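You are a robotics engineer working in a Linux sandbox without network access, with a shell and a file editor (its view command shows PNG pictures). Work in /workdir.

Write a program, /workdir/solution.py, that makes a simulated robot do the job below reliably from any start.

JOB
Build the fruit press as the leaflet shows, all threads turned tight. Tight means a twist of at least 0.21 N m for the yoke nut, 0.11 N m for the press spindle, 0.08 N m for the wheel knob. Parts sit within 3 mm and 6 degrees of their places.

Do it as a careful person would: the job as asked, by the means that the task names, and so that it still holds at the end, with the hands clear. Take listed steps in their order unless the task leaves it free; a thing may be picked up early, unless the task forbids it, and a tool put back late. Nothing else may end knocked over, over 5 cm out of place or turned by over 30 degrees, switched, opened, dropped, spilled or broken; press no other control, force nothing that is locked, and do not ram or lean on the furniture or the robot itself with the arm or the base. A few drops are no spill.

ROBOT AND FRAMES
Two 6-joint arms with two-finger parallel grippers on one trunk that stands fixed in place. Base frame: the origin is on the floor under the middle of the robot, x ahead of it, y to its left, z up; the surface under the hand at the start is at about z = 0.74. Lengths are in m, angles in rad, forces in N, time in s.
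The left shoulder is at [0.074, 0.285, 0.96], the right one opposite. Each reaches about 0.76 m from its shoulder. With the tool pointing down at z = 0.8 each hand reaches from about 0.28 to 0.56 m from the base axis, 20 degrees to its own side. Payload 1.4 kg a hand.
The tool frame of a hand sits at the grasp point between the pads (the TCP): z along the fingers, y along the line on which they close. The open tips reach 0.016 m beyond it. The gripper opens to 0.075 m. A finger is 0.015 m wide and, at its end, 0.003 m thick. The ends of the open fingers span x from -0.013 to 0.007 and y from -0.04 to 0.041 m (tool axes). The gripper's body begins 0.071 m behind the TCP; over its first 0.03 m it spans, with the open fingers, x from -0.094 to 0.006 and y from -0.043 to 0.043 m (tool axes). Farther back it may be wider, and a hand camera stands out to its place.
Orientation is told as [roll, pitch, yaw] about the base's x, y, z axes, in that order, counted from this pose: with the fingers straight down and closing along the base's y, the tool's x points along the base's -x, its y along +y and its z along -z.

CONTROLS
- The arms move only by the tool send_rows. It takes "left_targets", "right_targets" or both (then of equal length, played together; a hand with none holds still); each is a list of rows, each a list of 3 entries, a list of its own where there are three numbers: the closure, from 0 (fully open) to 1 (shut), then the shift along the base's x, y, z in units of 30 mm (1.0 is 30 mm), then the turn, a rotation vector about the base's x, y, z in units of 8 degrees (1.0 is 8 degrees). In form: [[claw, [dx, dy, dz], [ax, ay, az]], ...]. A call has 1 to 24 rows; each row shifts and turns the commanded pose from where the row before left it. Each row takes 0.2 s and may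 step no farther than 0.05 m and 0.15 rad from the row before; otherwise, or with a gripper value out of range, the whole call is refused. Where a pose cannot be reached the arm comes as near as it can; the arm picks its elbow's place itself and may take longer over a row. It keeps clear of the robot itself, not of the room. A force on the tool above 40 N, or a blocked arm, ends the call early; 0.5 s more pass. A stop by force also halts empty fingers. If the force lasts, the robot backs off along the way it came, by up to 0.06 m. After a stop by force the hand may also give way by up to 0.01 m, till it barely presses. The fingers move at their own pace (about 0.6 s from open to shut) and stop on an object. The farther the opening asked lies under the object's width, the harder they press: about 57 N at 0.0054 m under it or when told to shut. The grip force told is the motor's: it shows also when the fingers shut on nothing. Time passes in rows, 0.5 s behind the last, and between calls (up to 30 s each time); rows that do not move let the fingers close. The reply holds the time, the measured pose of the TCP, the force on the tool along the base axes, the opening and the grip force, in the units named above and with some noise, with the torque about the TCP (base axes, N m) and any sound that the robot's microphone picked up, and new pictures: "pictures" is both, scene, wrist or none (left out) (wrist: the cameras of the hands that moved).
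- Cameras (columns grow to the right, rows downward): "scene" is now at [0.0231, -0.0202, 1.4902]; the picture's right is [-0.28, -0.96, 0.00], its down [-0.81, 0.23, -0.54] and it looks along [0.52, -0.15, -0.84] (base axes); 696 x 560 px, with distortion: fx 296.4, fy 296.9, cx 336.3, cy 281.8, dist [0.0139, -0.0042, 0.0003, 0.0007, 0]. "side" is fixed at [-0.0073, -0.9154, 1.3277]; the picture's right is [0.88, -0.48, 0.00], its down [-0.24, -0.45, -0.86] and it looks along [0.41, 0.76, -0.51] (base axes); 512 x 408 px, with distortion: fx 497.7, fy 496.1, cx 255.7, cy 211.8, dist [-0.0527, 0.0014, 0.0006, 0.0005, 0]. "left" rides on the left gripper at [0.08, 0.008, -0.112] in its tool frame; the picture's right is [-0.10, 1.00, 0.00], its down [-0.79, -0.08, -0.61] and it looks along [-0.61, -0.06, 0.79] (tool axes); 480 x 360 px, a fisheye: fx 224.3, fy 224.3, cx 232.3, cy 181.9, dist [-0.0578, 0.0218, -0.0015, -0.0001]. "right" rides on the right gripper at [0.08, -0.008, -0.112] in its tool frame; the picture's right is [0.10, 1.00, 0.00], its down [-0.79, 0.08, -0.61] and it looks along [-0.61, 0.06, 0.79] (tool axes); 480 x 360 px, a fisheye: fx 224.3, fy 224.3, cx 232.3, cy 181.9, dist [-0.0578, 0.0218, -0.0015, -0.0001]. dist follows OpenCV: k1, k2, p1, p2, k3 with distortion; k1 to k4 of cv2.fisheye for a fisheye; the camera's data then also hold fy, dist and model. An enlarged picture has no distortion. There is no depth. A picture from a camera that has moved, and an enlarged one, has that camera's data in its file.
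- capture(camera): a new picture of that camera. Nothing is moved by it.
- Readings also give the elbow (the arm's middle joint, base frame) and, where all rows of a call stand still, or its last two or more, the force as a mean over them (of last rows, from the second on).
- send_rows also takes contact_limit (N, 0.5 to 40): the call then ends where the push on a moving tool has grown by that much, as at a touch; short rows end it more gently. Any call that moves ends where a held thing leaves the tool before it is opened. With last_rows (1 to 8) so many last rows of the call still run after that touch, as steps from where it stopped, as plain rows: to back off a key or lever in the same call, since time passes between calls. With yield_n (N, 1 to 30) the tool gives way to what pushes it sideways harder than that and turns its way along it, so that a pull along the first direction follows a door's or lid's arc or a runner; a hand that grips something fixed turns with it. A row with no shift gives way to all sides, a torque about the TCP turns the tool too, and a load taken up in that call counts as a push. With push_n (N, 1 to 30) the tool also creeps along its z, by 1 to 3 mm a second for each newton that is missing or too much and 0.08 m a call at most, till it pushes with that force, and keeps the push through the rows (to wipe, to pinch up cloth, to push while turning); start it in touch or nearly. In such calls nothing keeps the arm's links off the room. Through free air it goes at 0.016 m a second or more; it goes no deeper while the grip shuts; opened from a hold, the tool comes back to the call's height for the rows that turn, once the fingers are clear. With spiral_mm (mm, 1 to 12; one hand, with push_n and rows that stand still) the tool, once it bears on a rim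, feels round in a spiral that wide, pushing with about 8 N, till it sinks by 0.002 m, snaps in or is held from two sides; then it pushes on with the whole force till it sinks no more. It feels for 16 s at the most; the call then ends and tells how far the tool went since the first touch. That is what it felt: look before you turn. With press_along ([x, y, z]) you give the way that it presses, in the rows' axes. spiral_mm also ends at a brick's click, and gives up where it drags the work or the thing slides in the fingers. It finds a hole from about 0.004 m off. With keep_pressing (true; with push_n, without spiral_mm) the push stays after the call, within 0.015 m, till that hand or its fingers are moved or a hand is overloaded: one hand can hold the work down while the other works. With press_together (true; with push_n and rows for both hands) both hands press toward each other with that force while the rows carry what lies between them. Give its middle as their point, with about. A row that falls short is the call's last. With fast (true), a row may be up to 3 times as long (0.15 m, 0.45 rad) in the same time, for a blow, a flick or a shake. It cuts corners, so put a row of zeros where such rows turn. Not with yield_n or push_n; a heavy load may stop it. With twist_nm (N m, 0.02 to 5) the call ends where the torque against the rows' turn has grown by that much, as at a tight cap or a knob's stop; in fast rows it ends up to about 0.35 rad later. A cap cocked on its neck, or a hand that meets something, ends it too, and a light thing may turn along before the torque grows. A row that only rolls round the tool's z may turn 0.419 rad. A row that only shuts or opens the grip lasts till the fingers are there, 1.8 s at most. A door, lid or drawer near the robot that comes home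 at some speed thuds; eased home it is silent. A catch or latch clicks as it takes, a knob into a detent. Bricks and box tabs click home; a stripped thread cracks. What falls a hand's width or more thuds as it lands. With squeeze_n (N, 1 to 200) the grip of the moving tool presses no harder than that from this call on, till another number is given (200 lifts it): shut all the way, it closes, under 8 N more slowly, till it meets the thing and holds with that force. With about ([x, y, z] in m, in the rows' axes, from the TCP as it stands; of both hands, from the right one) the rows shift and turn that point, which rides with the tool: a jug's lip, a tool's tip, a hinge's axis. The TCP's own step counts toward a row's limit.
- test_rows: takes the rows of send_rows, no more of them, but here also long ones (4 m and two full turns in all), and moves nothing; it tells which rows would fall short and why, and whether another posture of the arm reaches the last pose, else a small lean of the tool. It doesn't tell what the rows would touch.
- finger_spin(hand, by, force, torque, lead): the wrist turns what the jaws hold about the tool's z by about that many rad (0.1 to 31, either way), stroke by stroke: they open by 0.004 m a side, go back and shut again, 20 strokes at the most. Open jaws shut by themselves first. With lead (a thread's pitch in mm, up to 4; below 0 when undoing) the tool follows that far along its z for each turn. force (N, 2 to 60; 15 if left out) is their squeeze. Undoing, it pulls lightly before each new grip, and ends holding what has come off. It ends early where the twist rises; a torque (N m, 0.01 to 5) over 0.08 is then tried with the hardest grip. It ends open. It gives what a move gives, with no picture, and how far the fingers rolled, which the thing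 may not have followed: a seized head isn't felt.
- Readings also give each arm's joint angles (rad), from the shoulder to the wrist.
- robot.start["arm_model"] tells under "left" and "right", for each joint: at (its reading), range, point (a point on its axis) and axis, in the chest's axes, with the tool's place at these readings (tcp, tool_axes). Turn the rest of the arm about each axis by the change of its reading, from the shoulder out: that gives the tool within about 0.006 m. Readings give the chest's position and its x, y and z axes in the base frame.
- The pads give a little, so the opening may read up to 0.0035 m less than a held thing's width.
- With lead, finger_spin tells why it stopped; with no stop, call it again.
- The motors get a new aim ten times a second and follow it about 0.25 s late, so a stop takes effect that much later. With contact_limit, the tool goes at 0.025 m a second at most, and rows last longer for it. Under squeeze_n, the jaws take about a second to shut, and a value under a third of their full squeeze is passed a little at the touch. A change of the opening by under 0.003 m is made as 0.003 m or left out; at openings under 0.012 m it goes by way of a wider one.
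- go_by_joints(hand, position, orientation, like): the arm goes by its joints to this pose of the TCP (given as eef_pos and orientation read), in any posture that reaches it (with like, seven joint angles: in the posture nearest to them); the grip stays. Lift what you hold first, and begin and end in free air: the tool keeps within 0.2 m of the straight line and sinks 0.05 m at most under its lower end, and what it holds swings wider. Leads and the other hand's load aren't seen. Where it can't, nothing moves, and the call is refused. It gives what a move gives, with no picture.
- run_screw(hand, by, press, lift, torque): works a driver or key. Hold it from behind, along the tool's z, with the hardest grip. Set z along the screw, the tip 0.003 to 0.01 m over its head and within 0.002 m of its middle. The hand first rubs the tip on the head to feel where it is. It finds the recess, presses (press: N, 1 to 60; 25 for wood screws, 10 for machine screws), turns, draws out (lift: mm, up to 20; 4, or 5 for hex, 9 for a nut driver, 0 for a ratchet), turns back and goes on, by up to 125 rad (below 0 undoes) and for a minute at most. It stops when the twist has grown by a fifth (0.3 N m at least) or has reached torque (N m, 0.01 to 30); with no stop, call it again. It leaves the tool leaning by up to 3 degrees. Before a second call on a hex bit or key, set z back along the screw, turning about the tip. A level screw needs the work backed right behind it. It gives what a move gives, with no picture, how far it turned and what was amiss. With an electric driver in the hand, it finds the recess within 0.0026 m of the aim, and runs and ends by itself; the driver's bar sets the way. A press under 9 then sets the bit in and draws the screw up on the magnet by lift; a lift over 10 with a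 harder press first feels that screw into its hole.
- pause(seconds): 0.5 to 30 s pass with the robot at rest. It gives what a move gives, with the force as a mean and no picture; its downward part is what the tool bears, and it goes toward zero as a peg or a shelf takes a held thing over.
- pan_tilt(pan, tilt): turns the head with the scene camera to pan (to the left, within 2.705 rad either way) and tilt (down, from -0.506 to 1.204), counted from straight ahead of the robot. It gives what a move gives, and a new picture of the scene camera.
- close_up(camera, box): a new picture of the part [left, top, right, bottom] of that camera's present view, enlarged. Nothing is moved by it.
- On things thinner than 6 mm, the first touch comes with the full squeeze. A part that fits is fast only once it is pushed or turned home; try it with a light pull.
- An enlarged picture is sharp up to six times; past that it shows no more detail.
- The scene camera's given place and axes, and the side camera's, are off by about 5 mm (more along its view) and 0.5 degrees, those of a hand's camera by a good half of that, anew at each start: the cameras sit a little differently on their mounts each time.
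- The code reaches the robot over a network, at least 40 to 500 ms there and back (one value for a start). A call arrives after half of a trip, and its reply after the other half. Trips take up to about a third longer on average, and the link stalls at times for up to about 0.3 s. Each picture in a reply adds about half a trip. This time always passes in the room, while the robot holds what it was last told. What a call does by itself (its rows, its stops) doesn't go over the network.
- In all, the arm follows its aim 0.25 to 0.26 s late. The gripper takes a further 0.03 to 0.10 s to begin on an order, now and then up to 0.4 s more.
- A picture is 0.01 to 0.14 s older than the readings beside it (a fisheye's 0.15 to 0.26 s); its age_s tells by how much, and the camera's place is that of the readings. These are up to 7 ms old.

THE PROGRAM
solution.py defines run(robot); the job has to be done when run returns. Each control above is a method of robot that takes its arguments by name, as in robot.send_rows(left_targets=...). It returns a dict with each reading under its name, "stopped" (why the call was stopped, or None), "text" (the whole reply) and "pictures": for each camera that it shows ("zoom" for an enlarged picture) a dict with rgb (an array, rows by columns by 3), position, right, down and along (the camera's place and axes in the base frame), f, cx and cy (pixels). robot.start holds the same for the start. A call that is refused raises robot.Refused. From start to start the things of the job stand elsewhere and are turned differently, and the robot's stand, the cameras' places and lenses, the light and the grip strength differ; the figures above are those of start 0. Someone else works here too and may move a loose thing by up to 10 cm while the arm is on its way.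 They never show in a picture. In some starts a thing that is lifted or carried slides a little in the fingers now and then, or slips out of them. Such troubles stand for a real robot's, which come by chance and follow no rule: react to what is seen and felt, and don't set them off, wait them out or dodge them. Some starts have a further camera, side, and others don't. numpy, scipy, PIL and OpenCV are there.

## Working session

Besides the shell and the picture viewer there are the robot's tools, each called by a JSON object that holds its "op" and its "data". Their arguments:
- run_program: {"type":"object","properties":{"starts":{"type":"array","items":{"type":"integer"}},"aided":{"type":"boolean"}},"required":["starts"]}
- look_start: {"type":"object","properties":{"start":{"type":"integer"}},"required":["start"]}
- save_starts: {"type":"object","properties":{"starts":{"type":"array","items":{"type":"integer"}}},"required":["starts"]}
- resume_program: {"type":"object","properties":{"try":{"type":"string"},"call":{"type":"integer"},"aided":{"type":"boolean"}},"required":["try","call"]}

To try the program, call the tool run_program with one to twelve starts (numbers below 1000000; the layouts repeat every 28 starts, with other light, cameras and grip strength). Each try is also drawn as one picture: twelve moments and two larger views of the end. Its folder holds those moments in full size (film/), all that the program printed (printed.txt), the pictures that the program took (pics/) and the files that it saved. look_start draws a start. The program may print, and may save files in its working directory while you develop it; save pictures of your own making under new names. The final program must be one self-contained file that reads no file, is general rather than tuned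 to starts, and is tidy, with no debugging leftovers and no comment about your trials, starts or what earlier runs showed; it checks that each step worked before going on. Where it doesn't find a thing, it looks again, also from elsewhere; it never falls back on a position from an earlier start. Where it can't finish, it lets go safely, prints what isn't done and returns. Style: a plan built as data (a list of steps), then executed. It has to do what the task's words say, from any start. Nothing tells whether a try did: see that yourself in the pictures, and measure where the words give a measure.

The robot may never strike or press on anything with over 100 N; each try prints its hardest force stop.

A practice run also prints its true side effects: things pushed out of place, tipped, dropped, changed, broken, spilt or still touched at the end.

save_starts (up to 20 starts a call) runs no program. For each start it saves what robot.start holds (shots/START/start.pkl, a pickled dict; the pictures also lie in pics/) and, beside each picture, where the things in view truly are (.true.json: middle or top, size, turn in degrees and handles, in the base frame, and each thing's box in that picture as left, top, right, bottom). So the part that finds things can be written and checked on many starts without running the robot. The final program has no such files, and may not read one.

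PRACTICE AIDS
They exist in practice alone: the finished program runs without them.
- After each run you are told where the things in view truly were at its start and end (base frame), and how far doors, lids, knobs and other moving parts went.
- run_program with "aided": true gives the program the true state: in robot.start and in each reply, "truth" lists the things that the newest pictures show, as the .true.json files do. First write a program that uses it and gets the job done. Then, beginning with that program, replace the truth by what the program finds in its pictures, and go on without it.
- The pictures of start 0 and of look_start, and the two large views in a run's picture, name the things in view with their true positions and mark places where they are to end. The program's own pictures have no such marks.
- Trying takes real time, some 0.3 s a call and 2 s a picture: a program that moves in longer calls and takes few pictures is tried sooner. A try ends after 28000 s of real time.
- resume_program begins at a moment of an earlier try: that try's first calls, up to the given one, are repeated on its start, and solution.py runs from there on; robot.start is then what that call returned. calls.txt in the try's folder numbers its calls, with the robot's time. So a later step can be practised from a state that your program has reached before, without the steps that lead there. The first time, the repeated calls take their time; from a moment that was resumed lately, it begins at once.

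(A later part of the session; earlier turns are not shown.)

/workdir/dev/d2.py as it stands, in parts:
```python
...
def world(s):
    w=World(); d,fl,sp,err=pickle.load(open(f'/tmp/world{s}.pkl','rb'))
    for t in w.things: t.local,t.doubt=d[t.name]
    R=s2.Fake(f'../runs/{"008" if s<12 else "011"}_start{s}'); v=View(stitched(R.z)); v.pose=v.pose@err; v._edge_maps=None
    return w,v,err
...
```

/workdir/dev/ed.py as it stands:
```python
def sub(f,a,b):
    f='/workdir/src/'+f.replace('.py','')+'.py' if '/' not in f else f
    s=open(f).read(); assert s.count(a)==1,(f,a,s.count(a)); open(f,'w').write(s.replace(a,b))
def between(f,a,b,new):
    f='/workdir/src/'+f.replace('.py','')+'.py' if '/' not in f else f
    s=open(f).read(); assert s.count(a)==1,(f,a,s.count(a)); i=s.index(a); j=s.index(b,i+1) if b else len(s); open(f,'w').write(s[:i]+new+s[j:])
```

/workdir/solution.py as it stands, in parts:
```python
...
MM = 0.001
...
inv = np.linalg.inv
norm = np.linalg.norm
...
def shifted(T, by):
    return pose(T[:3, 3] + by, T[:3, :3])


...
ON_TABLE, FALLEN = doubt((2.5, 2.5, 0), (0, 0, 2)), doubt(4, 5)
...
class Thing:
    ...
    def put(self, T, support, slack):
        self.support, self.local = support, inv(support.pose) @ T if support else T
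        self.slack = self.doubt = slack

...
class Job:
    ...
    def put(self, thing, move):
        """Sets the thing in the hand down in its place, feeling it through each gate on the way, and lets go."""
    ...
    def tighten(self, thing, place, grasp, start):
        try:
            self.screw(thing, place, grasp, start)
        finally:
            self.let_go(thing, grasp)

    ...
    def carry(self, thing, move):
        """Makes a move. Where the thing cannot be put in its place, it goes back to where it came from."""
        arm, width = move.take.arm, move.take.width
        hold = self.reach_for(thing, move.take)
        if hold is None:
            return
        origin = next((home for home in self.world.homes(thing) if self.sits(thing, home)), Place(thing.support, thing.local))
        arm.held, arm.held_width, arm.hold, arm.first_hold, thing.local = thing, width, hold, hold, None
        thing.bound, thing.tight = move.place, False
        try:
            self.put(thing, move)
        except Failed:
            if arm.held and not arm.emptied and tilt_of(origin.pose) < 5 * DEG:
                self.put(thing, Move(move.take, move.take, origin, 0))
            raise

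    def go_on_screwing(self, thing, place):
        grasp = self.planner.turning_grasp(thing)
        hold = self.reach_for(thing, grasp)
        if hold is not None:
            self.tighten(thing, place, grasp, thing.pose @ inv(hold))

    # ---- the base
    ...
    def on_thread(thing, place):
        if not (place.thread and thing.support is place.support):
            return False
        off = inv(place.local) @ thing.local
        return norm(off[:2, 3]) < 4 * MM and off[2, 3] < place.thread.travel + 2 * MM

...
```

```bash
cd /workdir && grep -n "def loosen" -B2 -A10 solution.py; grep -n "ON_TABLE *=" solution.py; grep -n "def fit(self, view" -A62 solution.py; grep -n "def put(self, T" -A10 solution.py; tail -30 runs/046_start128/log.txt | cut -c1-200; cat runs/046_start128/printed.txt | tail
```

```text
980-        self.doubt = np.r_[self.doubt[:5], 45 * DEG * bool(self.kind.looks)]
981-
982:    def loosen(self, share):
983-        self.doubt = np.maximum(self.doubt, share * self.slack)
984-
985-    def freedom(self):
986-        doubts = self.doubt.copy()
987-        upright = tilt_of(self.pose) < 20 * DEG
988-        if upright and (not self.kind.looks or doubts[5] > 20 * DEG):
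989-            doubts[5] = 0
990-        return Freedom(self.pose if upright else pose(self.middle), np.diag(doubts)[:, doubts > 0])
991-
992-
1132:    def fit(self, view, camera, wanted=()):
1133-        """Fits the camera and the things in view to a picture, and takes over what fitted well.
1134-
1135-        The wanted things are searched for one by one if need be. Gives the fit, or None where nothing fitted."""
1136-        things, screens = self.in_view(view), [*view.screens, ROBOT]
1137-        for thing in self.things:
1138-            thing.sighting = None
1139-        if not things:
1140-            return None
1141-        free = {below: below.freedom() for thing in things for below in thing.stack}
1142-        items = {thing: Item(thing.kind.shape, thing.pose, tuple(free[below] for below in thing.stack))
1143-                 for thing in things}
1144-
1145-        def fit_of(some, after=None):
1146-            others = [Item(thing.kind.shape, thing.pose) for thing in things if thing not in some]
1147-            return Fit(view, [items[thing] for thing in some], camera, screens + others, after)
1148-
1149-        def fitting():
1150-            return [thing for thing in things if items[thing].fits]
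1151-        rigid = Fit(view, [Item(thing.kind.shape, thing.pose) for thing in things], camera, screens).search()
1152-        fit = fit_of(things).start_from(rigid).refine((6, 3.5, 2))
1153-        fit = fit_of(fitting()).start_from(fit).refine((3, 2)) if fitting() else None
1154-        for thing in wanted:
1155-            if thing in things and items[thing].seen >= 12 and thing not in fitting():
1156-                alone = fit_of([thing], fit).search()
1157-                fit = alone if thing in fitting() else fit
1158-        moves = {}
1159-        for thing, item in items.items():
1160-            thing.sighting = item
1161-        for thing in {below for thing in fitting() for below in thing.stack}:
1162-            moves[thing] = inv(thing.pose) @ fit.moved(free[thing]) @ thing.pose
1163-        for thing, move in moves.items():
1164-            left = np.sqrt(free[thing].spread ** 2 @ np.diag(fit.covariance)[fit.columns[free[thing]]])
1165-            thing.local = thing.local @ move
1166-            thing.doubt = np.where(left > 0, np.maximum(left, np.minimum(LEAST_DOUBT, thing.doubt)), thing.doubt)
1167-        return fit
1168-
1169-    def group(self, thing):
1170-        """The shape and the colours of a thing with all that rests on it."""
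1171-        def relative(other):
1172-            return np.eye(4) if other is thing else relative(other.support) @ other.local
1173-        members = [other for other in self.things if thing in other.stack
1174-                   and all(link.local is not None for link in other.stack[len(thing.stack):])]
1175-        if len(members) == 1:
1176-            return thing.kind.shape, thing.kind.colours, thing.kind.looks
1177-        return (Shape([solid.moved(relative(other)) for other in members for solid in other.kind.shape.solids]),
1178-                {colour for other in members for colour in other.kind.colours}, 1)
1179-
1180-    @staticmethod
1181-    def best_of(view, shape, poses, screens, doubts):
1182-        """Fits a shape at each of the poses; gives the best item, with its fitted pose."""
1183-        items = [Item(shape, T, (spread_about(shape, T, doubts),)) for T in poses]
1184-        for item in items:
1185-            fit = Fit(view, [item], None, screens)
1186-            item.pose = (fit.search(2, 2000) if shape.radius > 0.1 else fit.refine((6, 4, 2.5))).pose_of(item)
1187-        return max(items, key=lambda item: item.match)
1188-
1189-    def find_turn(self, thing, view):
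1190-        """Tries a thing at all its turns in a picture that shows it from near by."""
1191-        poses, doubts = [thing.pose @ alias for alias in (at(), *thing.kind.aliases)], np.r_[thing.doubt[:5], 5 * DEG]
1192-        item = self.best_of(view, thing.kind.shape, poses, self.screens(view, [thing]), doubts)
1193-        if item.fits:
1194-            thing.put(item.pose, thing.support, doubts)
972:    def put(self, T, support, slack):
973-        self.support, self.local = support, inv(support.pose) @ T if support else T
974-        self.slack = self.doubt = slack
975-
976-    def lose(self, trace):
977-        self.support, self.local, self.trace, self.sought, self.astray = None, None, trace, (), True
978-
979-    def forget_turn(self):
980-        self.doubt = np.r_[self.doubt[:5], 45 * DEG * bool(self.kind.looks)]
981-
982-    def loosen(self, share):
[268]  r rows11 z179 lag (-1.8 1.6 0.2) (-0.4 -0.4 0.2) F (0 0 0) M (-0.01 0.06 0.02) w48.9
[269]  LOOK r corr (0.5 -0.1 -0.3) (0.0 0.0 0.1) base:12/27/15(0.5 0.8 0.0) sieve:434/73/66 wheel:340/69/58 hoop:179/81/80 0.3s
[270]  r rows1 z179 lag (0.0 0.9 -0.1) (-0.4 -0.8 0.3) F (-1 -1 2) M (-0.01 -0.03 0.03) w28.6
[271]  r rows17 z178 lag (1.1 -0.8 0.1) (-1.0 0.1 1.3) F (-4 -4 4) M (0.39 -0.38 -0.02) w28.6
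[272]  r rows11 z174 lag (-2.2 1.3 -4.2) (-0.5 0.2 0.0) F (2 0 0) M (-0.04 0.00 -0.02) w49.7
[273]  LOOK r corr (0.3 -0.3 -0.1) (-0.0 -0.0 -0.1) sieve:348/77/69 wheel:340/68/57 hoop:179/81/79 nut:155/70/50 0.4s
[274]  r rows13 z179 lag (-1.9 2.3 0.4) (-0.3 -0.1 0.1) F (2 2 1) M (-0.01 0.01 -0.01) w49.7
[275]  r rows13 z179 lag (-0.1 1.1 0.3) (-0.1 -0.1 0.0) F (3 2 1) M (0.00 0.07 -0.03) w49.7
[276]  r rows1 z179 lag (0.2 -0.2 -0.1) (-0.1 -0.1 0.1) F (1 0 1) M (-0.01 0.08 -0.03) w28.6
[277]  r rows17 z178 lag (1.3 -1.8 -0.0) (-0.7 -0.2 0.4) F (-3 -2 -0) M (-0.18 0.24 0.09) w28.6
[278]  r rows11 z173 lag (-1.1 0.3 -4.7) (-0.3 0.3 0.1) F (2 0 0) M (-0.01 0.02 -0.05) w49.7
[279]  LOOK r corr (0.3 -0.2 -0.1) (-0.1 0.1 0.0) base:22/49/46(0.5 1.2 0.0) sieve:341/75/70 wheel:340/69/60 hoop:168/82/79 0.3s
[280]  r rows13 z180 lag (-1.2 0.8 1.8) (-0.2 0.0 0.2) F (3 2 0) M (0.00 0.07 -0.02) w49.7
[281]  r rows1 z178 lag (1.0 -0.3 -1.9) (-0.2 -0.2 0.0) F (1 1 -0) M (0.09 0.10 -0.04) w27.0
[282]  r rows17 z177 lag (1.3 -3.6 -0.9) (-0.9 0.2 0.3) F (-5 -5 0) M (0.15 0.06 0.01) w27.0
[283]  r rows11 z177 lag (0.3 0.8 -1.2) (-0.2 0.0 -0.2) F (-0 -0 2) M (0.00 0.03 0.00) w48.9
[284]  LOOK r corr (0.5 -0.1 0.2) (0.0 -0.0 0.0) base:22/52/46(0.1 0.1 0.0) sieve:427/76/70 wheel:340/69/64 hoop:171/80/75 0.3s
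[285]  r rows1 z175 lag (0.3 0.8 -3.1) (-0.4 -0.0 -0.3) F (3 1 4) M (-0.01 0.11 -0.01) w28.6
[286]  r rows17 z174 lag (1.5 -3.7 -4.0) (-1.4 0.1 0.0) F (-9 -7 -2) M (0.26 -0.18 -0.01) w28.6
[287]  r rows11 z176 lag (-0.7 0.1 -1.6) (-0.1 -0.3 0.1) F (1 -0 0) M (-0.02 -0.01 -0.03) w49.4
[288]  LOOK r corr (0.6 -0.3 -0.4) (-0.1 0.0 -0.0) sieve:411/75/66 wheel:340/69/58 hoop:171/80/76 nut:155/73/58 0.4s
[289]  r rows1 z176 lag (-0.5 0.0 -2.4) (-0.3 -0.3 0.1) F (-3 -1 0) M (0.02 0.06 -0.04) w28.6
[290] TEXT stopped in row 11 (right hand): the torque grew by the amount asked; the commanded pose is now the measured one stopped in row 11 (right hand): the torque grew by the amount asked; the comm
[292] TEXT stopped in row 5 (right hand): the torque grew by the amount asked; the commanded pose is now the measured one stopped in row 5 (right hand): the torque grew by the amount asked; the comman
[293] SCREWED second nut True
[294]  r rows1 z176 lag (0.0 0.0 0.0) (0.0 0.0 0.0) F (0 0 1) M (0.23 0.04 -0.05) w26.8
[295]  r rows1 z176 lag (0.8 0.2 -0.0) (0.0 -0.1 0.3) F (2 1 -0) M (-0.03 -0.01 -0.06) w49.7
[296]  r rows5 z207 lag (-0.0 -0.6 1.2) (0.1 -0.4 0.3) F (-3 -2 -2) M (0.00 -0.01 -0.04) w49.7
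[297]  LOOK r corr (-0.8 -0.2 0.4) (0.1 -0.1 -0.0) base:558/79/52(-0.8 -0.9 0.0) nut:155/76/59(-0.5 -1.1 -0.7) sieve:971/83/75 yoke:286/89/63 0.3s
[298]  r rows14 z552 lag (-5.6 0.0 10.2) (-0.4 -1.6 1.1) F (-0 2 1) M (0.00 0.01 -0.05) w49.7
Trying again: the fingers have lost the second nut.
Trying again: the fingers have lost the second nut.
```

```bash
cd /workdir/dev && export OMP_NUM_THREADS=1 OPENBLAS_NUM_THREADS=1 && cat > e_.py <<'EOF'
from ed import *
sub('j_job', """        if hold is not None:
            self.tighten(thing, place, grasp, thing.pose @ inv(hold))
""", """        if hold is None:
            return
        T, base = thing.pose, self.world.base
        off = (T - place.pose)[:3, 3] * [1, 1, 0]
        if norm(off) > 4 * MM:      # it cannot leave its thread, so the base has moved
            base.put(shifted(base.pose, off), None, ON_TABLE)
            thing.put(T, place.support, place.slack)
        self.tighten(thing, place, grasp, T @ inv(hold))
""")
sub('j_job', "return norm(off[:2, 3]) < 4 * MM and off[2, 3] < place.thread.travel + 2 * MM",
    "return norm(off[:2, 3]) < 10 * MM and off[2, 3] < place.thread.travel + 2 * MM")
EOF
python3 e_.py && cd .. && cat src/*.py > solution.py && grep -n "ON_TABLE" solution.py | head -3; grep -n "NUT_LEAD_IN\b.*=\|KNOB_LEAD_IN.*=\|SPINDLE_LEAD_IN.*=" solution.py | head -4; awk 'length>128' solution.py | wc -l; python3 - <<'EOF'
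import importlib.util,sys
s=importlib.util.spec_from_file_location('sol','/workdir/solution.py'); m=importlib.util.module_from_spec(s); s.loader.exec_module(m); print('ok', m.run)
EOF
grep -n "open(\|pickle\|truth\|import " solution.py; cd dev; timeout 200 python3 p2.py 5 2>&1 | tail -8 | cut -c1-200
```

```text
925:ON_TABLE, FALLEN = doubt((2.5, 2.5, 0), (0, 0, 2)), doubt(4, 5)
1203:            items.append(Item(shape, T, (spread_about(shape, T, np.maximum(thing.slack, ON_TABLE)),)))
1286:            self.set_at(thing, best.pose, FALLEN if best.doubts is FALLEN else ON_TABLE)
388:NUT_LEAD_IN, SPINDLE_LEAD_IN, KNOB_LEAD_IN = 6.0, 3.7, 5.0
0
ok <function run at 0x7fbdad89cf40>
9:import contextlib
10:import functools
11:import itertools
12:from dataclasses import dataclass
14:import cv2
15:import numpy as np
16:from scipy.optimize import linear_sum_assignment
17:from scipy.spatial import ConvexHull, KDTree
18:from scipy.spatial.transform import Rotation
5 sieve:r0 sieve:r0 r0G6 r10 r0 r0 r0 r10 r10G6 r10 r20 r30 hoop:r0 block:r10 cap:r0 yoke:r10 nut:r10s3.1 nut:r0s3.2 spind:r10s2.5 wheel:l20> wheel:l20> wheel:r10 knob:r10> knob:r0s3.2 [1242s 60cpu]
```

{"op": "run_program", "data": {"starts": [156,121,115,125]}}

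```text
start 156: the program ran to its end; ended at 1867 s after 782 calls; force stops 0; side effects: none; picture: runs/047_start156/film.png
truly, at the start (base frame, m): press base middle [0.586, -0.108, 0.826], turned -108.0 degrees; sieve base middle [0.563, 0.124, 0.749], turned -20.0 degrees; beech stave middle [0.376, -0.312, 0.786], turned -25.0 degrees; beech stave middle [0.352, -0.362, 0.786], turned -25.0 degrees; beech stave middle [0.329, -0.412, 0.786], turned -25.0 degrees; beech stave middle [0.306, -0.462, 0.786], turned -25.0 degrees; beech stave middle [0.282, -0.512, 0.786], turned -25.0 degrees; beech stave middle [0.426, -0.336, 0.786], turned -25.0 degrees; beech stave middle [0.403, -0.386, 0.786], turned -25.0 degrees; beech stave middle [0.38, -0.436, 0.786], turned -25.0 degrees; beech stave middle [0.356, -0.485, 0.786], turned -25.0 degrees; beech stave middle [0.333, -0.535, 0.786], turned -25.0 degrees; top hoop middle [0.758, 0.175, 0.747], turned 96.0 degrees; press block middle [0.657, -0.411, 0.782], turned -163.0 degrees; thrust cap middle [0.37, -0.224, 0.748], turned -138.0 degrees; press yoke middle [0.473, -0.372, 0.752], turned -109.0 degrees
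truly, at the end (base frame, m): press base middle [0.412, -0.142, 0.826], turned -110.0 degrees; sieve base middle [0.424, -0.147, 0.771], turned -73.0 degrees; beech stave middle [0.384, -0.117, 0.803], turned -37.0 degrees; beech stave middle [0.463, -0.177, 0.803], turned -37.0 degrees; beech stave middle [0.473, -0.148, 0.803], turned 179.0 degrees; beech stave middle [0.382, -0.175, 0.803], turned -145.0 degrees; beech stave middle [0.44, -0.1, 0.803], turned 71.0 degrees; beech stave middle [0.41, -0.099, 0.803], turned -73.0 degrees; beech stave middle [0.465, -0.118, 0.803], turned -145.0 degrees; beech stave middle [0.374, -0.146, 0.803], turned -1.0 degrees; beech stave middle [0.407, -0.194, 0.803], turned 71.0 degrees; beech stave middle [0.438, -0.194, 0.803], turned 107.0 degrees; top hoop middle [0.425, -0.147, 0.836], turned 71.0 degrees; press block middle [0.422, -0.148, 0.807], turned -110.0 degrees; thrust cap middle [0.421, -0.148, 0.844], turned -130.0 degrees; press yoke middle [0.423, -0.147, 0.894], turned -110.0 degrees
Done: stand the base where the hands reach over it.
Done: lay the sieve in the dish.
Done: stand the ten staves in the pockets.
Done: set the hoop over the staves.
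Done: lower the block into the basket.
Done: set the cap on the block.
Done: lay the yoke on the posts.
Done: screw the two nuts tight.
Done: screw the spindle down tight.
Done: set the wheel on the spindle.
Done: screw the knob tight.
The press is built.

start 121: the program ran to its end; ended at 1587 s after 768 calls; force stops 0; side effects: none; picture: runs/047_start121/film.png
truly, at the start (base frame, m): press base middle [0.42, -0.18, 0.826], turned -109.0 degrees; sieve base middle [0.402, 0.053, 0.749], turned -109.0 degrees; beech stave middle [0.225, -0.325, 0.786], turned -19.0 degrees; beech stave middle [0.207, -0.377, 0.786], turned -19.0 degrees; beech stave middle [0.189, -0.429, 0.786], turned -19.0 degrees; beech stave middle [0.171, -0.481, 0.786], turned -19.0 degrees; beech stave middle [0.153, -0.533, 0.786], turned -19.0 degrees; beech stave middle [0.277, -0.343, 0.786], turned -19.0 degrees; beech stave middle [0.26, -0.395, 0.786], turned -19.0 degrees; beech stave middle [0.242, -0.447, 0.786], turned -19.0 degrees; beech stave middle [0.224, -0.499, 0.786], turned -19.0 degrees; beech stave middle [0.206, -0.551, 0.786], turned -19.0 degrees; top hoop middle [0.569, 0.062, 0.747], turned 18.0 degrees; press block middle [0.464, -0.404, 0.782], turned 91.0 degrees; thrust cap middle [0.252, -0.257, 0.748], turned -97.0 degrees; press yoke middle [0.328, -0.458, 0.752], turned -105.0 degrees
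truly, at the end (base frame, m): press base middle [0.42, -0.18, 0.826], turned -109.0 degrees; sieve base middle [0.432, -0.184, 0.771], turned -73.0 degrees; beech stave middle [0.472, -0.156, 0.803], turned -145.0 degrees; beech stave middle [0.482, -0.185, 0.803], turned 179.0 degrees; beech stave middle [0.472, -0.214, 0.803], turned 143.0 degrees; beech stave middle [0.446, -0.232, 0.803], turned 108.0 degrees; beech stave middle [0.392, -0.154, 0.803], turned 144.0 degrees; beech stave middle [0.415, -0.231, 0.803], turned -109.0 degrees; beech stave middle [0.382, -0.183, 0.803], turned 180.0 degrees; beech stave middle [0.391, -0.212, 0.803], turned -144.0 degrees; beech stave middle [0.448, -0.137, 0.803], turned 71.0 degrees; beech stave middle [0.417, -0.136, 0.803], turned 108.0 degrees; top hoop middle [0.433, -0.184, 0.836], turned 72.0 degrees; press block middle [0.431, -0.183, 0.807], turned -174.0 degrees; thrust cap middle [0.431, -0.183, 0.844], turned 131.0 degrees; press yoke middle [0.431, -0.185, 0.894], turned 71.0 degrees
Done: stand the base where the hands reach over it.
Done: lay the sieve in the dish.
Done: stand the ten staves in the pockets.
Done: set the hoop over the staves.
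Done: lower the block into the basket.
Trying again: the right arm stopped in row 4 (right hand): the held thing left the tool; the commanded pose is now the measured one.
Done: set the cap on the block.
Done: lay the yoke on the posts.
Done: screw the two nuts tight.
Done: screw the spindle down tight.
Done: set the wheel on the spindle.
Done: screw the knob tight.
The press is built.

start 115: the program ran to its end; ended at 1967 s after 939 calls; force stops 0; side effects: none; picture: runs/047_start115/film.png
truly, at the start (base frame, m): press base middle [0.52, -0.077, 0.826], turned -108.0 degrees; sieve base middle [0.502, 0.156, 0.749], turned -109.0 degrees; beech stave middle [0.323, -0.235, 0.786], turned -17.0 degrees; beech stave middle [0.307, -0.288, 0.786], turned -17.0 degrees; beech stave middle [0.291, -0.341, 0.786], turned -17.0 degrees; beech stave middle [0.275, -0.393, 0.786], turned -17.0 degrees; beech stave middle [0.259, -0.446, 0.786], turned -17.0 degrees; beech stave middle [0.376, -0.252, 0.786], turned -17.0 degrees; beech stave middle [0.36, -0.304, 0.786], turned -17.0 degrees; beech stave middle [0.344, -0.357, 0.786], turned -17.0 degrees; beech stave middle [0.328, -0.41, 0.786], turned -17.0 degrees; beech stave middle [0.313, -0.462, 0.786], turned -17.0 degrees; top hoop middle [0.753, 0.199, 0.747], turned -138.0 degrees; press block middle [0.579, -0.389, 0.782], turned 125.0 degrees; thrust cap middle [0.341, -0.133, 0.748], turned -67.0 degrees; press yoke middle [0.425, -0.323, 0.752], turned -106.0 degrees
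truly, at the end (base frame, m): press base middle [0.376, -0.076, 0.826], turned -107.0 degrees; sieve base middle [0.387, -0.081, 0.771], turned -179.0 degrees; beech stave middle [0.37, -0.033, 0.803], turned -71.0 degrees; beech stave middle [0.372, -0.128, 0.803], turned -107.0 degrees; beech stave middle [0.437, -0.079, 0.803], turned -179.0 degrees; beech stave middle [0.427, -0.05, 0.803], turned 37.0 degrees; beech stave middle [0.404, -0.128, 0.803], turned 109.0 degrees; beech stave middle [0.402, -0.033, 0.803], turned -107.0 degrees; beech stave middle [0.428, -0.109, 0.803], turned -35.0 degrees; beech stave middle [0.337, -0.082, 0.803], turned 0.0 degrees; beech stave middle [0.347, -0.111, 0.803], turned -142.0 degrees; beech stave middle [0.345, -0.052, 0.803], turned 145.0 degrees; top hoop middle [0.387, -0.081, 0.836], turned -179.0 degrees; press block middle [0.387, -0.08, 0.807], turned 165.0 degrees; thrust cap middle [0.386, -0.08, 0.844], turned -132.0 degrees; press yoke middle [0.387, -0.08, 0.894], turned -107.0 degrees
Done: stand the base where the hands reach over it.
Done: lay the sieve in the dish.
Done: stand the ten staves in the pockets.
Trying again: the hoop is not where it was.
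Done: set the hoop over the staves.
Done: lower the block into the basket.
Done: set the cap on the block.
Trying again: the right arm falls short.
Done: lay the yoke on the posts.
Done: screw the two nuts tight.
Done: screw the spindle down tight.
Done: set the wheel on the spindle.
Done: screw the knob tight.
The press is built.

start 125: the program ran to its end; ended at 606 s after 325 calls; force stops 0; side effects: none; picture: runs/047_start125/film.png
truly, at the start (base frame, m): press base middle [0.57, -0.081, 0.826], turned -109.0 degrees; sieve base middle [0.518, 0.142, 0.749], turned 167.0 degrees; beech stave middle [0.362, -0.262, 0.786], turned -19.0 degrees; beech stave middle [0.344, -0.314, 0.786], turned -19.0 degrees; beech stave middle [0.327, -0.367, 0.786], turned -19.0 degrees; beech stave middle [0.309, -0.419, 0.786], turned -19.0 degrees; beech stave middle [0.292, -0.471, 0.786], turned -19.0 degrees; beech stave middle [0.415, -0.28, 0.786], turned -19.0 degrees; beech stave middle [0.397, -0.332, 0.786], turned -19.0 degrees; beech stave middle [0.38, -0.384, 0.786], turned -19.0 degrees; beech stave middle [0.362, -0.437, 0.786], turned -19.0 degrees; beech stave middle [0.345, -0.489, 0.786], turned -19.0 degrees; top hoop middle [0.721, 0.105, 0.747], turned -112.0 degrees; press block middle [0.658, -0.298, 0.782], turned 24.0 degrees; thrust cap middle [0.405, -0.169, 0.748], turned -102.0 degrees; press yoke middle [0.479, -0.345, 0.752], turned -99.0 degrees
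truly, at the end (base frame, m): press base middle [0.408, -0.103, 0.826], turned -111.0 degrees; sieve base middle [0.421, -0.106, 0.771], turned 106.0 degrees; beech stave middle [0.47, -0.109, 0.803], turned -2.0 degrees; beech stave middle [0.459, -0.138, 0.803], turned -38.0 degrees; beech stave middle [0.379, -0.134, 0.803], turned 34.0 degrees; beech stave middle [0.37, -0.104, 0.803], turned 178.0 degrees; beech stave middle [0.381, -0.075, 0.803], turned 142.0 degrees; beech stave middle [0.407, -0.058, 0.803], turned -74.0 degrees; beech stave middle [0.438, -0.059, 0.803], turned -110.0 degrees; beech stave middle [0.403, -0.153, 0.803], turned -110.0 degrees; beech stave middle [0.434, -0.154, 0.803], turned 106.0 degrees; beech stave middle [0.345, -0.489, 0.786], turned -19.0 degrees; top hoop middle [0.721, 0.105, 0.747], turned -112.0 degrees; press block middle [0.658, -0.298, 0.782], turned 24.0 degrees; thrust cap middle [0.414, -0.463, 0.748], turned -162.0 degrees; press yoke middle [0.479, -0.345, 0.752], turned -99.0 degrees
Done: stand the base where the hands reach over it.
Done: lay the sieve in the dish.
Trying again: no hand gets at the place of the stave 5.
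Trying again: no hand gets at the place of the stave 5.
Trying again: no hand gets at the place of the stave 5.
Trying again: no hand gets at the place of the stave 5.
Trying again: no hand gets at the place of the stave 5.
Trying again: no hand gets at the place of the stave 5.
Trying again: no hand gets at the place of the stave 5.
Stopped: no hand gets at the place of the stave 5.
Not done: stand the ten staves in the pockets; set the hoop over the staves; lower the block into the basket; set the cap on the block; lay the yoke on the posts; screw the two nuts tight; screw the spindle down tight; set the wheel on the spindle; screw the knob tight
```

```bash
cd /workdir && ls runs/047_start125 | head -20; ls runs/047_start125/pics | tail -5; tail -12 runs/047_start125/calls.txt | cut -c1-220; cat src/i_planner.py
```

```text
calls.txt
film
film.png
pics
printed.txt
solution.py
356_zoom.png
360_zoom.json
360_zoom.png
366_zoom.json
366_zoom.png
314 579.8 s close_up
315 583.6 s send_rows
316 586.1 s send_rows
317 589.1 s send_rows
318 589.2 s close_up
319 593.0 s send_rows
320 594.4 s send_rows
321 595.2 s send_rows
322 596.1 s send_rows
323 598.0 s send_rows
324 598.1 s close_up
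325 606.5 s send_rows


# ---------------------------------------------------------------- planning moves

@dataclass
class Thread:
    torque: float               # N m that count as tight
    travel: float               # from where it starts to where it is tight
    pitch: float


@dataclass(eq=False)
class Place:
    """Where a thing is to go."""
    support: Thing              # None for the table
    local: np.ndarray           # the pose there
    gates: tuple = ()           # where the thing enters something on its way down: height over the place, and play
    thread: Thread = None

    @property
    def pose(self):
        return self.support.pose @ self.local if self.support else self.local

    @property
    def slack(self):
        play = min([play for _, play in self.gates], default=0) / MM
        if self.thread:
            return doubt((0.4, 0.4, 2), (0.7, 0.7, 2))
        return doubt((play / 2, play / 2, 0.4), (1.5, 1.5, 1)) if self.support else ON_TABLE

    @property
    def entry(self):
        """Where the thing is set down; a threaded one goes on from there by turning."""
        return raised(self.pose, self.thread.travel if self.thread else 0)


@dataclass
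class Grasp:
    arm: Arm
    pose: np.ndarray            # of the hand
    turn: float                 # of the pinch about the thing's z, a multiple of its fold
    width: float                # of the thing between the pads
    opening: float              # of the fingers on their way in and out
    gap: float                  # the room that they have then
    cost: float
    firm: bool                  # or a makeshift


@dataclass
class Move:
    take: Grasp
    give: Grasp
    place: Place
    cost: float

    @property
    def fold(self):
        """How the thing will be turned in its place."""
        return at(R=rz(self.give.turn - self.take.turn))


def cheapest(options):
    return min(filter(None, options), key=lambda option: option.cost, default=None)


def turned_about(T, centre, angle):
    """The pose T, turned about the upright through the centre."""
    return pose(centre, rz(angle)) @ pose(-centre) @ T


class Planner:
    TILTS = np.arange(-180, 180, 10) * DEG                  # of the hand on a thing, about the closing line
    GAPS = ((10 * MM, 0.0), (6 * MM, 0.4), (3.5 * MM, 1.5))     # and their costs
    TRAVEL_HEIGHTS = (0.11, 0.05)                           # of an empty hand, and of a load
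    LEAST_ROOM, MOST_LEAN, SPARE_HEIGHT = 0.03, 72 * DEG, 0.016
    HANDOVER_COST, WOBBLE_COST = 3.0, 12.0
    TUCKED, WELL_BENT = np.array([-0.15, 1.2, 1.35, 0.0]), 0.8      # the joints between azimuth and roll; the elbow

    def __init__(self, world, arms):
        self.world, self.arms = world, arms
        self.whim, self.chance = 0.0, np.random.default_rng(0)      # after a mishap, whim makes it try another way

    @staticmethod
    def arm_clear(arm, joints, terrain):
        _, points, axes = chain(arm.hand, joints)
        elbow, knuckle, wrist = points[2:5]
        motor = wrist + np.outer((0, 0.035, 0.07), axes[4])
        return terrain.clear(np.vstack([np.linspace(elbow, knuckle, 7)[2:], motor]), 45)

    def hand_fits(self, arm, T, opening, terrain, rise=0.0):
        tips, rest = hand_clouds(opening)
        return (terrain.clear(apply(T, tips), 2, 0.5) and terrain.clear(apply(T, rest), 4, 2)
                and self.arm_clear(arm, arm.joints_for(T), terrain)
                and all(clears_robot(arm.hand, arm.joints_for(raised(T, height)), opening) for height in {0.0, rise}))

    @staticmethod
    def rise(points, terrain, margin=8):
        """How far the points have to be lifted to be clear of everything."""
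        return max(0.0, margin * MM - terrain.above(points, margin).min())

    def headroom(self, arm, T, opening, terrain):
        """How high over T the hand is well clear of everything, as far as it reaches."""
        heights = np.linspace(0, self.rise(apply(T, arm.cloud(opening)), terrain, 15), 24)
        line = arm.joints_for(np.array([raised(T, height) for height in heights[1:]]))
        return heights[np.argmin([joint_room(joints) >= 0.02 and clears_robot(arm.hand, joints, opening)
                                  for joints in line] + [False])]

    @staticmethod
    def holding(arm, T, grasp):
        """The pose of the hand at which the thing in it is at T; a round thing may be turned any way."""
        turn = 0 if arm.held.kind.looks else yaw_of(inv(T) @ grasp.pose @ arm.hold)
        return T @ at(R=rz(turn)) @ inv(arm.hold)

    def sweep(self, arm, T, centre, way, limit=3.3):
        """How far the hand can turn from T about the upright through the centre, that way round."""
        angles = np.arange(0.1, limit, 0.1)
        room = joint_room(arm.joints_for(np.array([turned_about(T, centre, way * angle) for angle in angles])))
        return 0.1 * np.argmax(np.r_[room, -1] < self.LEAST_ROOM)

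    @functools.lru_cache(maxsize=32)
    def styles(self, kind):
        """The ways to hold a thing: the hand's pose on it, the width between the pads, and 0 or a makeshift's cost."""
        return tuple(zip(*((frame @ at(R=rz(flip) @ ry(-tilt)) @ pose(-PAD), width,
                            (index >= len(kind.pinches)) * (1 + 0.15 * index))
                           for index, (frame, width) in enumerate(kind.pinches + kind.makeshifts)
                           for flip in ((0, np.pi) if kind.looks else (0,)) for tilt in self.TILTS)))

    def grasps(self, kind, T, terrain, rise, threaded=False, only=None):
        """For each arm and way to hold a thing at T, the best grasp from which the hand can rise that far."""
        holds, widths, penalties = self.styles(kind)
        poses = T @ np.array(around(kind.folds, at()))[:, None] @ np.array(holds)
        folds, styles = np.nonzero(poses[..., 2, 2] > np.cos(self.MOST_LEAN))
        poses, found = poses[folds, styles], {}
        for arm in self.arms:
            joints = arm.joints_for(poses)
            room, spare = (np.minimum(joint_room(joints), joint_room(arm.joints_for(pose(UP * height) @ poses)))
                           for height in (rise, rise + self.SPARE_HEIGHT))
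            leans = (np.arccos(poses[:, 2, 2].clip(max=1)) / (25 * DEG)) ** 2
            costs = 3 * leans if threaded else leans + 0.1 * joints[:, 5] ** 2
            costs += sum(0.15 / (free.clip(0, 0.5) + 0.05) for free in (room, spare)) + np.array(penalties)[styles]
            costs += self.whim * self.chance.random(costs.shape)
            for index in sorted(np.flatnonzero(room > self.LEAST_ROOM), key=costs.item):
                hand, cost, style = poses[index], costs[index], styles[index]
                best, width = found.get((arm, style)), widths[style]
                if (best and best.cost <= cost) or (only is not None and (arm, style) not in only):
                    continue
                if threaded:
                    stroke = self.sweep(arm, hand, T[:3, 3], -1)
                    cost += 3.3 - stroke if stroke >= 1.2 else np.inf
                for gap, more in self.GAPS:
                    turn, opening = 2 * np.pi * folds[index] / kind.folds, width + 2 * gap
                    if cost + more < (best.cost if best else np.inf) and self.hand_fits(arm, hand, opening, terrain, rise):
                        found[arm, style] = Grasp(arm, hand, turn, width, opening, gap, cost + more, not penalties[style])
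                        break
        return found

    def grasps_at(self, thing, T, without, threaded=False, only=None):
        """The grasps on a thing at T, given the terrain without it."""
        shape = thing.kind.shape
        rise = self.rise(apply(T, shape.skin), without)
        return self.grasps(thing.kind, T, Terrain(without.heights, [(shape, T)]), rise, threaded, only)

    def turning_grasp(self, thing):
        grasp = cheapest(self.grasps_at(thing, thing.pose, self.world.terrain([thing]), True).values())
        if not grasp:
            raise Failed(f'no hand gets at the {thing.name}')
        return grasp

    @staticmethod
    def pair(takes, gives, place):
        return cheapest(Move(take, gives[key], place, take.cost + gives[key].cost)
                        for key, take in takes.items() if key in gives)

    def stops(self, thing, without, spacing=0.045, R=np.eye(3)):
        """Free places where a thing can lie for a while, turned by R."""
        shape, spots = thing.kind.shape, ground_grid(spacing)
        spots = spots[self.world.room_around(spots) > 0.05]
        turns = np.arange(8 if abs(R[2, 2]) < 0.9 else 4 if thing.kind.folds == 2 else 1) * np.pi / 4
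        rest, skin = shape.lying(R), shape.skin[::3]
        places = [Place(None, flat(x, y, turn) @ rest) for x, y, _ in spots for turn in turns]
        return [place for place in places if without.clear(points := apply(place.pose, skin), 18, -1)
                and without.clear(points, 45, -100) and self.world.room_around(points).min() > 0.025]

    def stopovers(self, thing, without, first, last):
        """Groups of stops on a thing's way from the first arm to the last; each group may lead on to those before it."""
        def handy_for(arms, R=np.eye(3)):
            return sorted(self.stops(thing, without, R=R), key=lambda stop: max(
                abs(norm(stop.pose[:2, 3] - SHOULDER[arm.hand][:2]) - 0.36) for arm in arms))
        yield [home for home in self.world.homes(thing)
               if without.clear(apply(home.pose, thing.kind.shape.skin * 0.8), 0, -3)] + handy_for([first, last])[:16]
        for R in thing.kind.rests if tilt_of(thing.pose) > 20 * DEG else ():
            yield handy_for([first], R)[:48]
        yield handy_for([first])[:50]

    def choose_end(self, stave):
        """Of a stave that lies, either end may become the top: takes the one that is easier to get at."""
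        def cost(T):
            takes = self.grasps_at(stave, T, without).values()
            return min([take.cost + (tilt_of(inv(T) @ take.pose) / (25 * DEG)) ** 2 for take in takes], default=np.inf)
        without = self.world.terrain([stave])
        stave.local = min(stave.local, stave.local @ at(z=STAVE_LENGTH, R=ry(np.pi)), key=cost)

    def fairest(self, takes, gives, rivals):
        """The straight move to one of the places that is best, counting how hard it makes it for the rivals."""
        def moves(takes):
            return [self.pair(takes, gives[place], place) for place in gives]

        def in_all(column):
            rest = np.delete(costs, column, 1)
            return mine[column].cost + rest[linear_sum_assignment(rest)].sum()
        mine, terrain = moves(takes), self.world.terrain()
        costs = np.reshape([min(move.cost if move else np.inf, self.WOBBLE_COST) for rival in rivals
                            for move in moves(self.grasps(rival.kind, rival.pose, terrain, 0.025))], (-1, len(mine)))
        return mine[min(np.flatnonzero(mine), key=in_all, default=0)]

    def move(self, thing, places, rivals=()):
        """The next move that brings a thing to one of the places, straight or by a stop where it is taken anew; or None."""
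        if thing.kind is STAVE and not thing.support:
            self.choose_end(thing)
        without = self.world.terrain([thing])
        takes = self.grasps_at(thing, thing.pose, without)
        gives = {place: {key: grasp for key, grasp in self.grasps_at(thing, place.entry, without, bool(place.thread)).items()
                         if grasp.firm} for place in places}
        ends = [grasp for grasps in gives.values() for grasp in grasps.values()]
        if not ends:
            raise Failed(f'no hand gets at the place of the {thing.name}')
        if not takes:
            return None
        best = self.fairest(takes, gives, rivals)
        take, give = cheapest(takes.values()), cheapest(ends)
        if best and best.cost < take.cost + give.cost + self.HANDOVER_COST + 1.5:
            return best
        onward = [(grasps, 0.0) for grasps in gives.values()]       # grasps at a stop, and the cost of the way on
        for stops in self.stopovers(thing, without, take.arm, give.arm):
            for stop in stops:
                there = self.grasps_at(thing, stop.pose, without)
                rest = min([there[key].cost + grasps[key].cost + more for grasps, more in onward
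                            for key in there.keys() & grasps.keys()], default=None)
                if rest is not None:
                    wobbly = thing.kind.topples and stop.support is None and tilt_of(stop.pose) < 20 * DEG
                    onward.append((there, rest + self.HANDOVER_COST + self.WOBBLE_COST * wobbly))
                    if first := self.pair(takes, there, stop):
                        first.cost += onward[-1][1]
                        best = cheapest([best, first])
            if best:
                break
        return best

    def hooks(self, thing, way, terrain):
        """Ways to set the shut fingers behind an edge of a thing so that they can draw it that way, the best first."""
        shape, opening, gap, found = thing.kind.shape, 2 * MM, 4 * MM, []
        alone, (tips, rest) = Terrain(0 * terrain.heights, [(shape, thing.pose)]), hand_clouds(opening)
        spots = thing.middle - np.outer(np.arange(-shape.radius, shape.radius + 0.04, MM), way)
        for arm, roll, lean in itertools.product(self.arms, (0, 90 * DEG, -90 * DEG), np.arange(0, 66, 4) * DEG):
            R = rz(bearing(thing.middle - SHOULDER[arm.hand])) @ ry(-lean) @ rz(roll)
            if lean > 30 * DEG and way @ heading(bearing(SHOULDER[arm.hand] - thing.middle)) < 0.9:
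                continue
            ends = tips @ R.T
            starts = spots - ends[ends[:, 2] < ends[:, 2].min() + 0.5 * MM].mean(0)
            rises = -alone.above(starts[:, None] + np.vstack([tips, rest[rest[:, 2] < 0.03]]) @ R.T, 0).min(1)
            depths = np.maximum.accumulate(rises) - rises
            for depth in np.array([9, 6, 4, 2.5, 1.5]) * MM:
                first = np.argmax(depths >= depth)
                if not first or first + 3 >= len(spots):
                    continue
                T = pose(starts[first + (3 if depth > 3 * MM else 0)] + UP * rises[first], R)
                joints = arm.joints_for(np.array([T, raised(T, depth + self.SPARE_HEIGHT)]))
                room = joint_room(joints).min()
                if room > 0 and terrain.clear(apply(T, rest), 2, 0) and self.arm_clear(arm, joints[0], terrain):
                    cost = (lean / (25 * DEG)) ** 2 + 30 * MM / depth + 0.3 / (min(room, 0.5) + 0.05)
                    found.append(Grasp(arm, T, 0, 0, opening, gap, cost + self.whim * self.chance.random(), False))
        return sorted(found, key=lambda hook: hook.cost)

    def rake(self, thing):
        """A hook and a shift that draw a thing over the table to where it is easier to take."""
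        def trouble(shift):
            takes = self.grasps_at(thing, shifted(thing.pose, shift), without).values()
            return min([take.cost + 3 * (not take.firm) for take in takes], default=50) + 25 * norm(shift)

        def passes(hook, shift):
            return all(joint_room(hook.arm.joints_for(T)) > 0 and self.hand_fits(hook.arm, T, hook.opening, without)
                       for T in (shifted(hook.pose, share * shift) for share in shares))
        without, skin = self.world.terrain([thing]), apply(thing.pose, thing.kind.shape.skin[::3])
        homeward = bearing(min((shoulder - thing.middle for shoulder in SHOULDER.values()), key=norm))
        options, shares = [], np.linspace(0, 1, 6)
        for aside in np.r_[15, -15, -150:181:30] * DEG if skin[:, 2].max() < TABLE_Z + 0.03 else ():
            hooks = self.hooks(thing, heading(homeward + aside), self.world.terrain())[:12]
            for shift in np.outer((0.025, 0.05, 0.075, 0.1), heading(homeward + aside)):
                if (self.world.room_around(thing.middle + shift) < min(0.03, self.world.room_around(thing.middle))
                        or not all(without.clear(skin + share * shift, 2, -2) for share in shares[1:])):
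                    break
                hook = next((hook for hook in hooks if passes(hook, shift)), None)
                options += [(trouble(shift) + hook.cost + 3 * abs(aside), hook, shift)] if hook else []
        if not options:
            raise Failed(f'no hand gets the {thing.name} to its place')
        return min(options, key=lambda option: option[0])[1:]

    def move_aside(self, thing, keep_free, goal):
        """A move that takes a thing off the ground that these shapes cover, to where it is handy for the goal."""
        without = self.world.terrain([thing])
        takes = self.grasps_at(thing, thing.pose, without)
        shoulder = min(SHOULDER.values(), key=lambda shoulder: norm(shoulder - goal))
        stops = sorted(self.stops(thing, Terrain(without.heights, keep_free), 0.025),
                       key=lambda stop: abs(norm(stop.pose[:2, 3] - shoulder[:2]) - 0.33)
                       + 0.3 * norm(stop.pose[:3, 3] - thing.pose[:3, 3]))
        after = Terrain(without.heights, keep_free[-1:])
        for stop in stops:
            move = self.pair(takes, self.grasps_at(thing, stop.pose, after, only=takes), stop)
            if move and move.cost < cheapest(takes.values()).cost + 4:
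                return move
        return None

    def sites(self):
        """Where to pull the base so that the hands reach over it better, and what lies in the way; the best first."""
        world = self.world
        start, outline = world.base.pose, apply(world.base.pose, BASE.shape.cloud(8 * MM)) * [1, 1, 0] + UP * TABLE_Z
        near_rack = min(HANDS, key=lambda hand: norm(SHOULDER[hand] - world.rack.middle))
        loose = [thing for thing in world.located([world.base, world.rack, world.holder])]
        fixed = world.terrain([world.base, *loose], walls=False)
        skins = {thing: apply(thing.pose, thing.kind.shape.skin[::3]) * [1, 1, 0] + UP * TABLE_Z for thing in loose}
        footprint = Terrain(0 * world.floor, [(BASE.shape, start)])

        def reach_cost(point):
            away = {hand: norm(point[:2] - SHOULDER[hand][:2]) for hand in HANDS}
            return 40 * max(0, min(away.values()) - 0.385) + 15 * max(0, away[near_rack] - 0.41)
        found = []
        for angle in yaw_of(start) + np.r_[30:151:5, 210:331:5] * DEG:
            in_way, best = set(), (reach_cost(start[:3, 3]) - 0.4, None, [])
            for shift in np.outer(np.arange(0.02, 0.3, 0.01), heading(angle)):
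                if world.room_around(start[:3, 3] + shift) < 0.07 or not fixed.clear(outline + shift, 15, -1):
                    break
                in_way |= {thing for thing in loose if not footprint.clear(skins[thing] - shift, 15, -1)}
                cost = reach_cost(start[:3, 3] + shift) + 2 * norm(shift) + sum(
                    0.1 + 10 * thing.kind.shape.radius for thing in in_way)
                if cost < best[0]:
                    best = (cost, shifted(start, shift), [thing for thing in loose if thing in in_way])
            found.append(best)
        return [(goal, in_way) for _, goal, in_way in sorted(found, key=lambda site: site[0]) if goal is not None]

    def pull(self, goal, in_way):
        """A grasp on the base's rim, on the side toward the goal, for when nothing is in the way any longer; or None."""
        base, options = self.world.base, []
        before, after = self.world.terrain(in_way), self.world.terrain([base, *in_way], [(BASE.shape, goal)])
        shift = goal[:3, 3] - base.pose[:3, 3]
        for (frame, width), side in itertools.product(BASE.pinches, around(2, at())):
            askew = abs(wrap(bearing(apply(base.pose @ side, frame[:3, 3]) - base.pose[:3, 3]) - bearing(shift)))
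            if askew < 16 * DEG:
                rim = Kind('rim', BASE.shape, (), 1, 1, ((side @ frame, width),))
                move = self.pair(self.grasps(rim, base.pose, before, 0.03), self.grasps(rim, goal, after, 0.03), None)
                options += [(move.cost + 10 * askew, move.take)] if move else []
        return min(options, key=lambda option: option[0], default=(0, None))[1]

    def outlook(self, arm, point, side=0.0):
        """A pose well over everything from which the hand's camera looks at the point, turned about that far aside."""
        terrain, cloud = self.world.terrain(), np.vstack(hand_clouds(WIDEST))
        turns = sorted(np.arange(-180, 180, 20) * DEG, key=lambda turn: abs(turn - side))
        for turn, height, tilt in itertools.product(turns, (0.22, 0.17, 0.26), (0, 20 * DEG, -20 * DEG)):
            R = rz(bearing(point - SHOULDER[arm.hand]) + turn) @ ry(-tilt)
            ray = R @ arm.mount[:3, 2]
            T = pose(point + ray * height / ray[2], R)
            joints = arm.joints_for(T)
            if (joint_room(joints) > 0.1 and terrain.clear(apply(T, cloud), 45 if arm.calibration.looks < 2 else 20)
                    and self.arm_clear(arm, joints, terrain) and clears_robot(arm.hand, joints, WIDEST)):
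                return T
        return None

    def route(self, arm, T, opening=None):
        """Three runs of joint angles that lead to T: straight up, across above everything, straight down; or None."""
        terrain, begin = self.world.terrain(), arm.calibration.pose_at(arm.target)
        opening = opening or arm.opening
        cloud = arm.cloud(opening)
        if joint_room(arm.joints_for(T)) < -0.03:
            raise Failed(f'the {arm.hand} arm does not reach that far')
        far = norm(T[:2, 3] - begin[:2, 3]) > 0.05

        def upward(end, cloud, margin, spare):
            points = apply(end, cloud)
            needed = self.rise(points, terrain, margin)
            wanted = max(needed + spare, far * (TABLE_Z + self.TRAVEL_HEIGHTS[bool(arm.held)] - points[:, 2].min()))
            line = np.array(arm.line_up(end, wanted, 2 * MM))
            heights = np.array([arm.calibration.pose_at(joints)[2, 3] for joints in line]) - end[2, 3]
            free = np.cumprod([clears_robot(arm.hand, joints, opening) for joints in line]) & (joint_room(line) > 0.08)
            height = heights[(free > 0) | (heights < needed + MM)].max()
            return arm.line_up(end, max(height - 0.1 * MM, 0), 0.02) if height >= needed - 2 * MM else None

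        def across(corners, margin):
            path = []
            for a, b in zip(corners, corners[1:]):
                ends = [forward(arm.hand, joints) for joints in (a, (a + b) / 2, b)]
                steps = [twist_of(inv(A) @ B) for A, B in zip(ends, ends[1:])]
                count = int(sum(max(norm(step[:3]) / 0.042, norm(step[3:]) / 0.13) for step in steps)) + 1
                fine = np.linspace(a, b, 3 * count + 1)[1:] if norm(b - a) else []
                if not all(terrain.clear(apply(arm.calibration.pose_at(joints), cloud), margin, margin - 2)
                           and self.arm_clear(arm, joints, terrain)
                           and (margin < 5 or clears_robot(arm.hand, joints, opening)) for joints in fine):
                    return None
                path += list(fine[2::3])
            return path

        for margin, spare in itertools.product((15, 8, 3), (0.0, 0.05, 0.11, 0.2)):
            up, down = upward(begin, arm.cloud(), margin, spare), upward(T, cloud, margin, spare)
            for share in (0, 0.2, 0.4, 0.7, 1) if up and down else ():
                corners = [end + BENDING * far * max(0, self.WELL_BENT - end[2]) for end in (up[-1], down[-1])]
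                corners = [end + share * (np.r_[end[0], self.TUCKED, end[5]] - end) for end in corners]
                path = across([up[-1], *corners, down[-1]], margin)
                if path is not None:
                    return up[1:], path, down[::-1]
        return None
```

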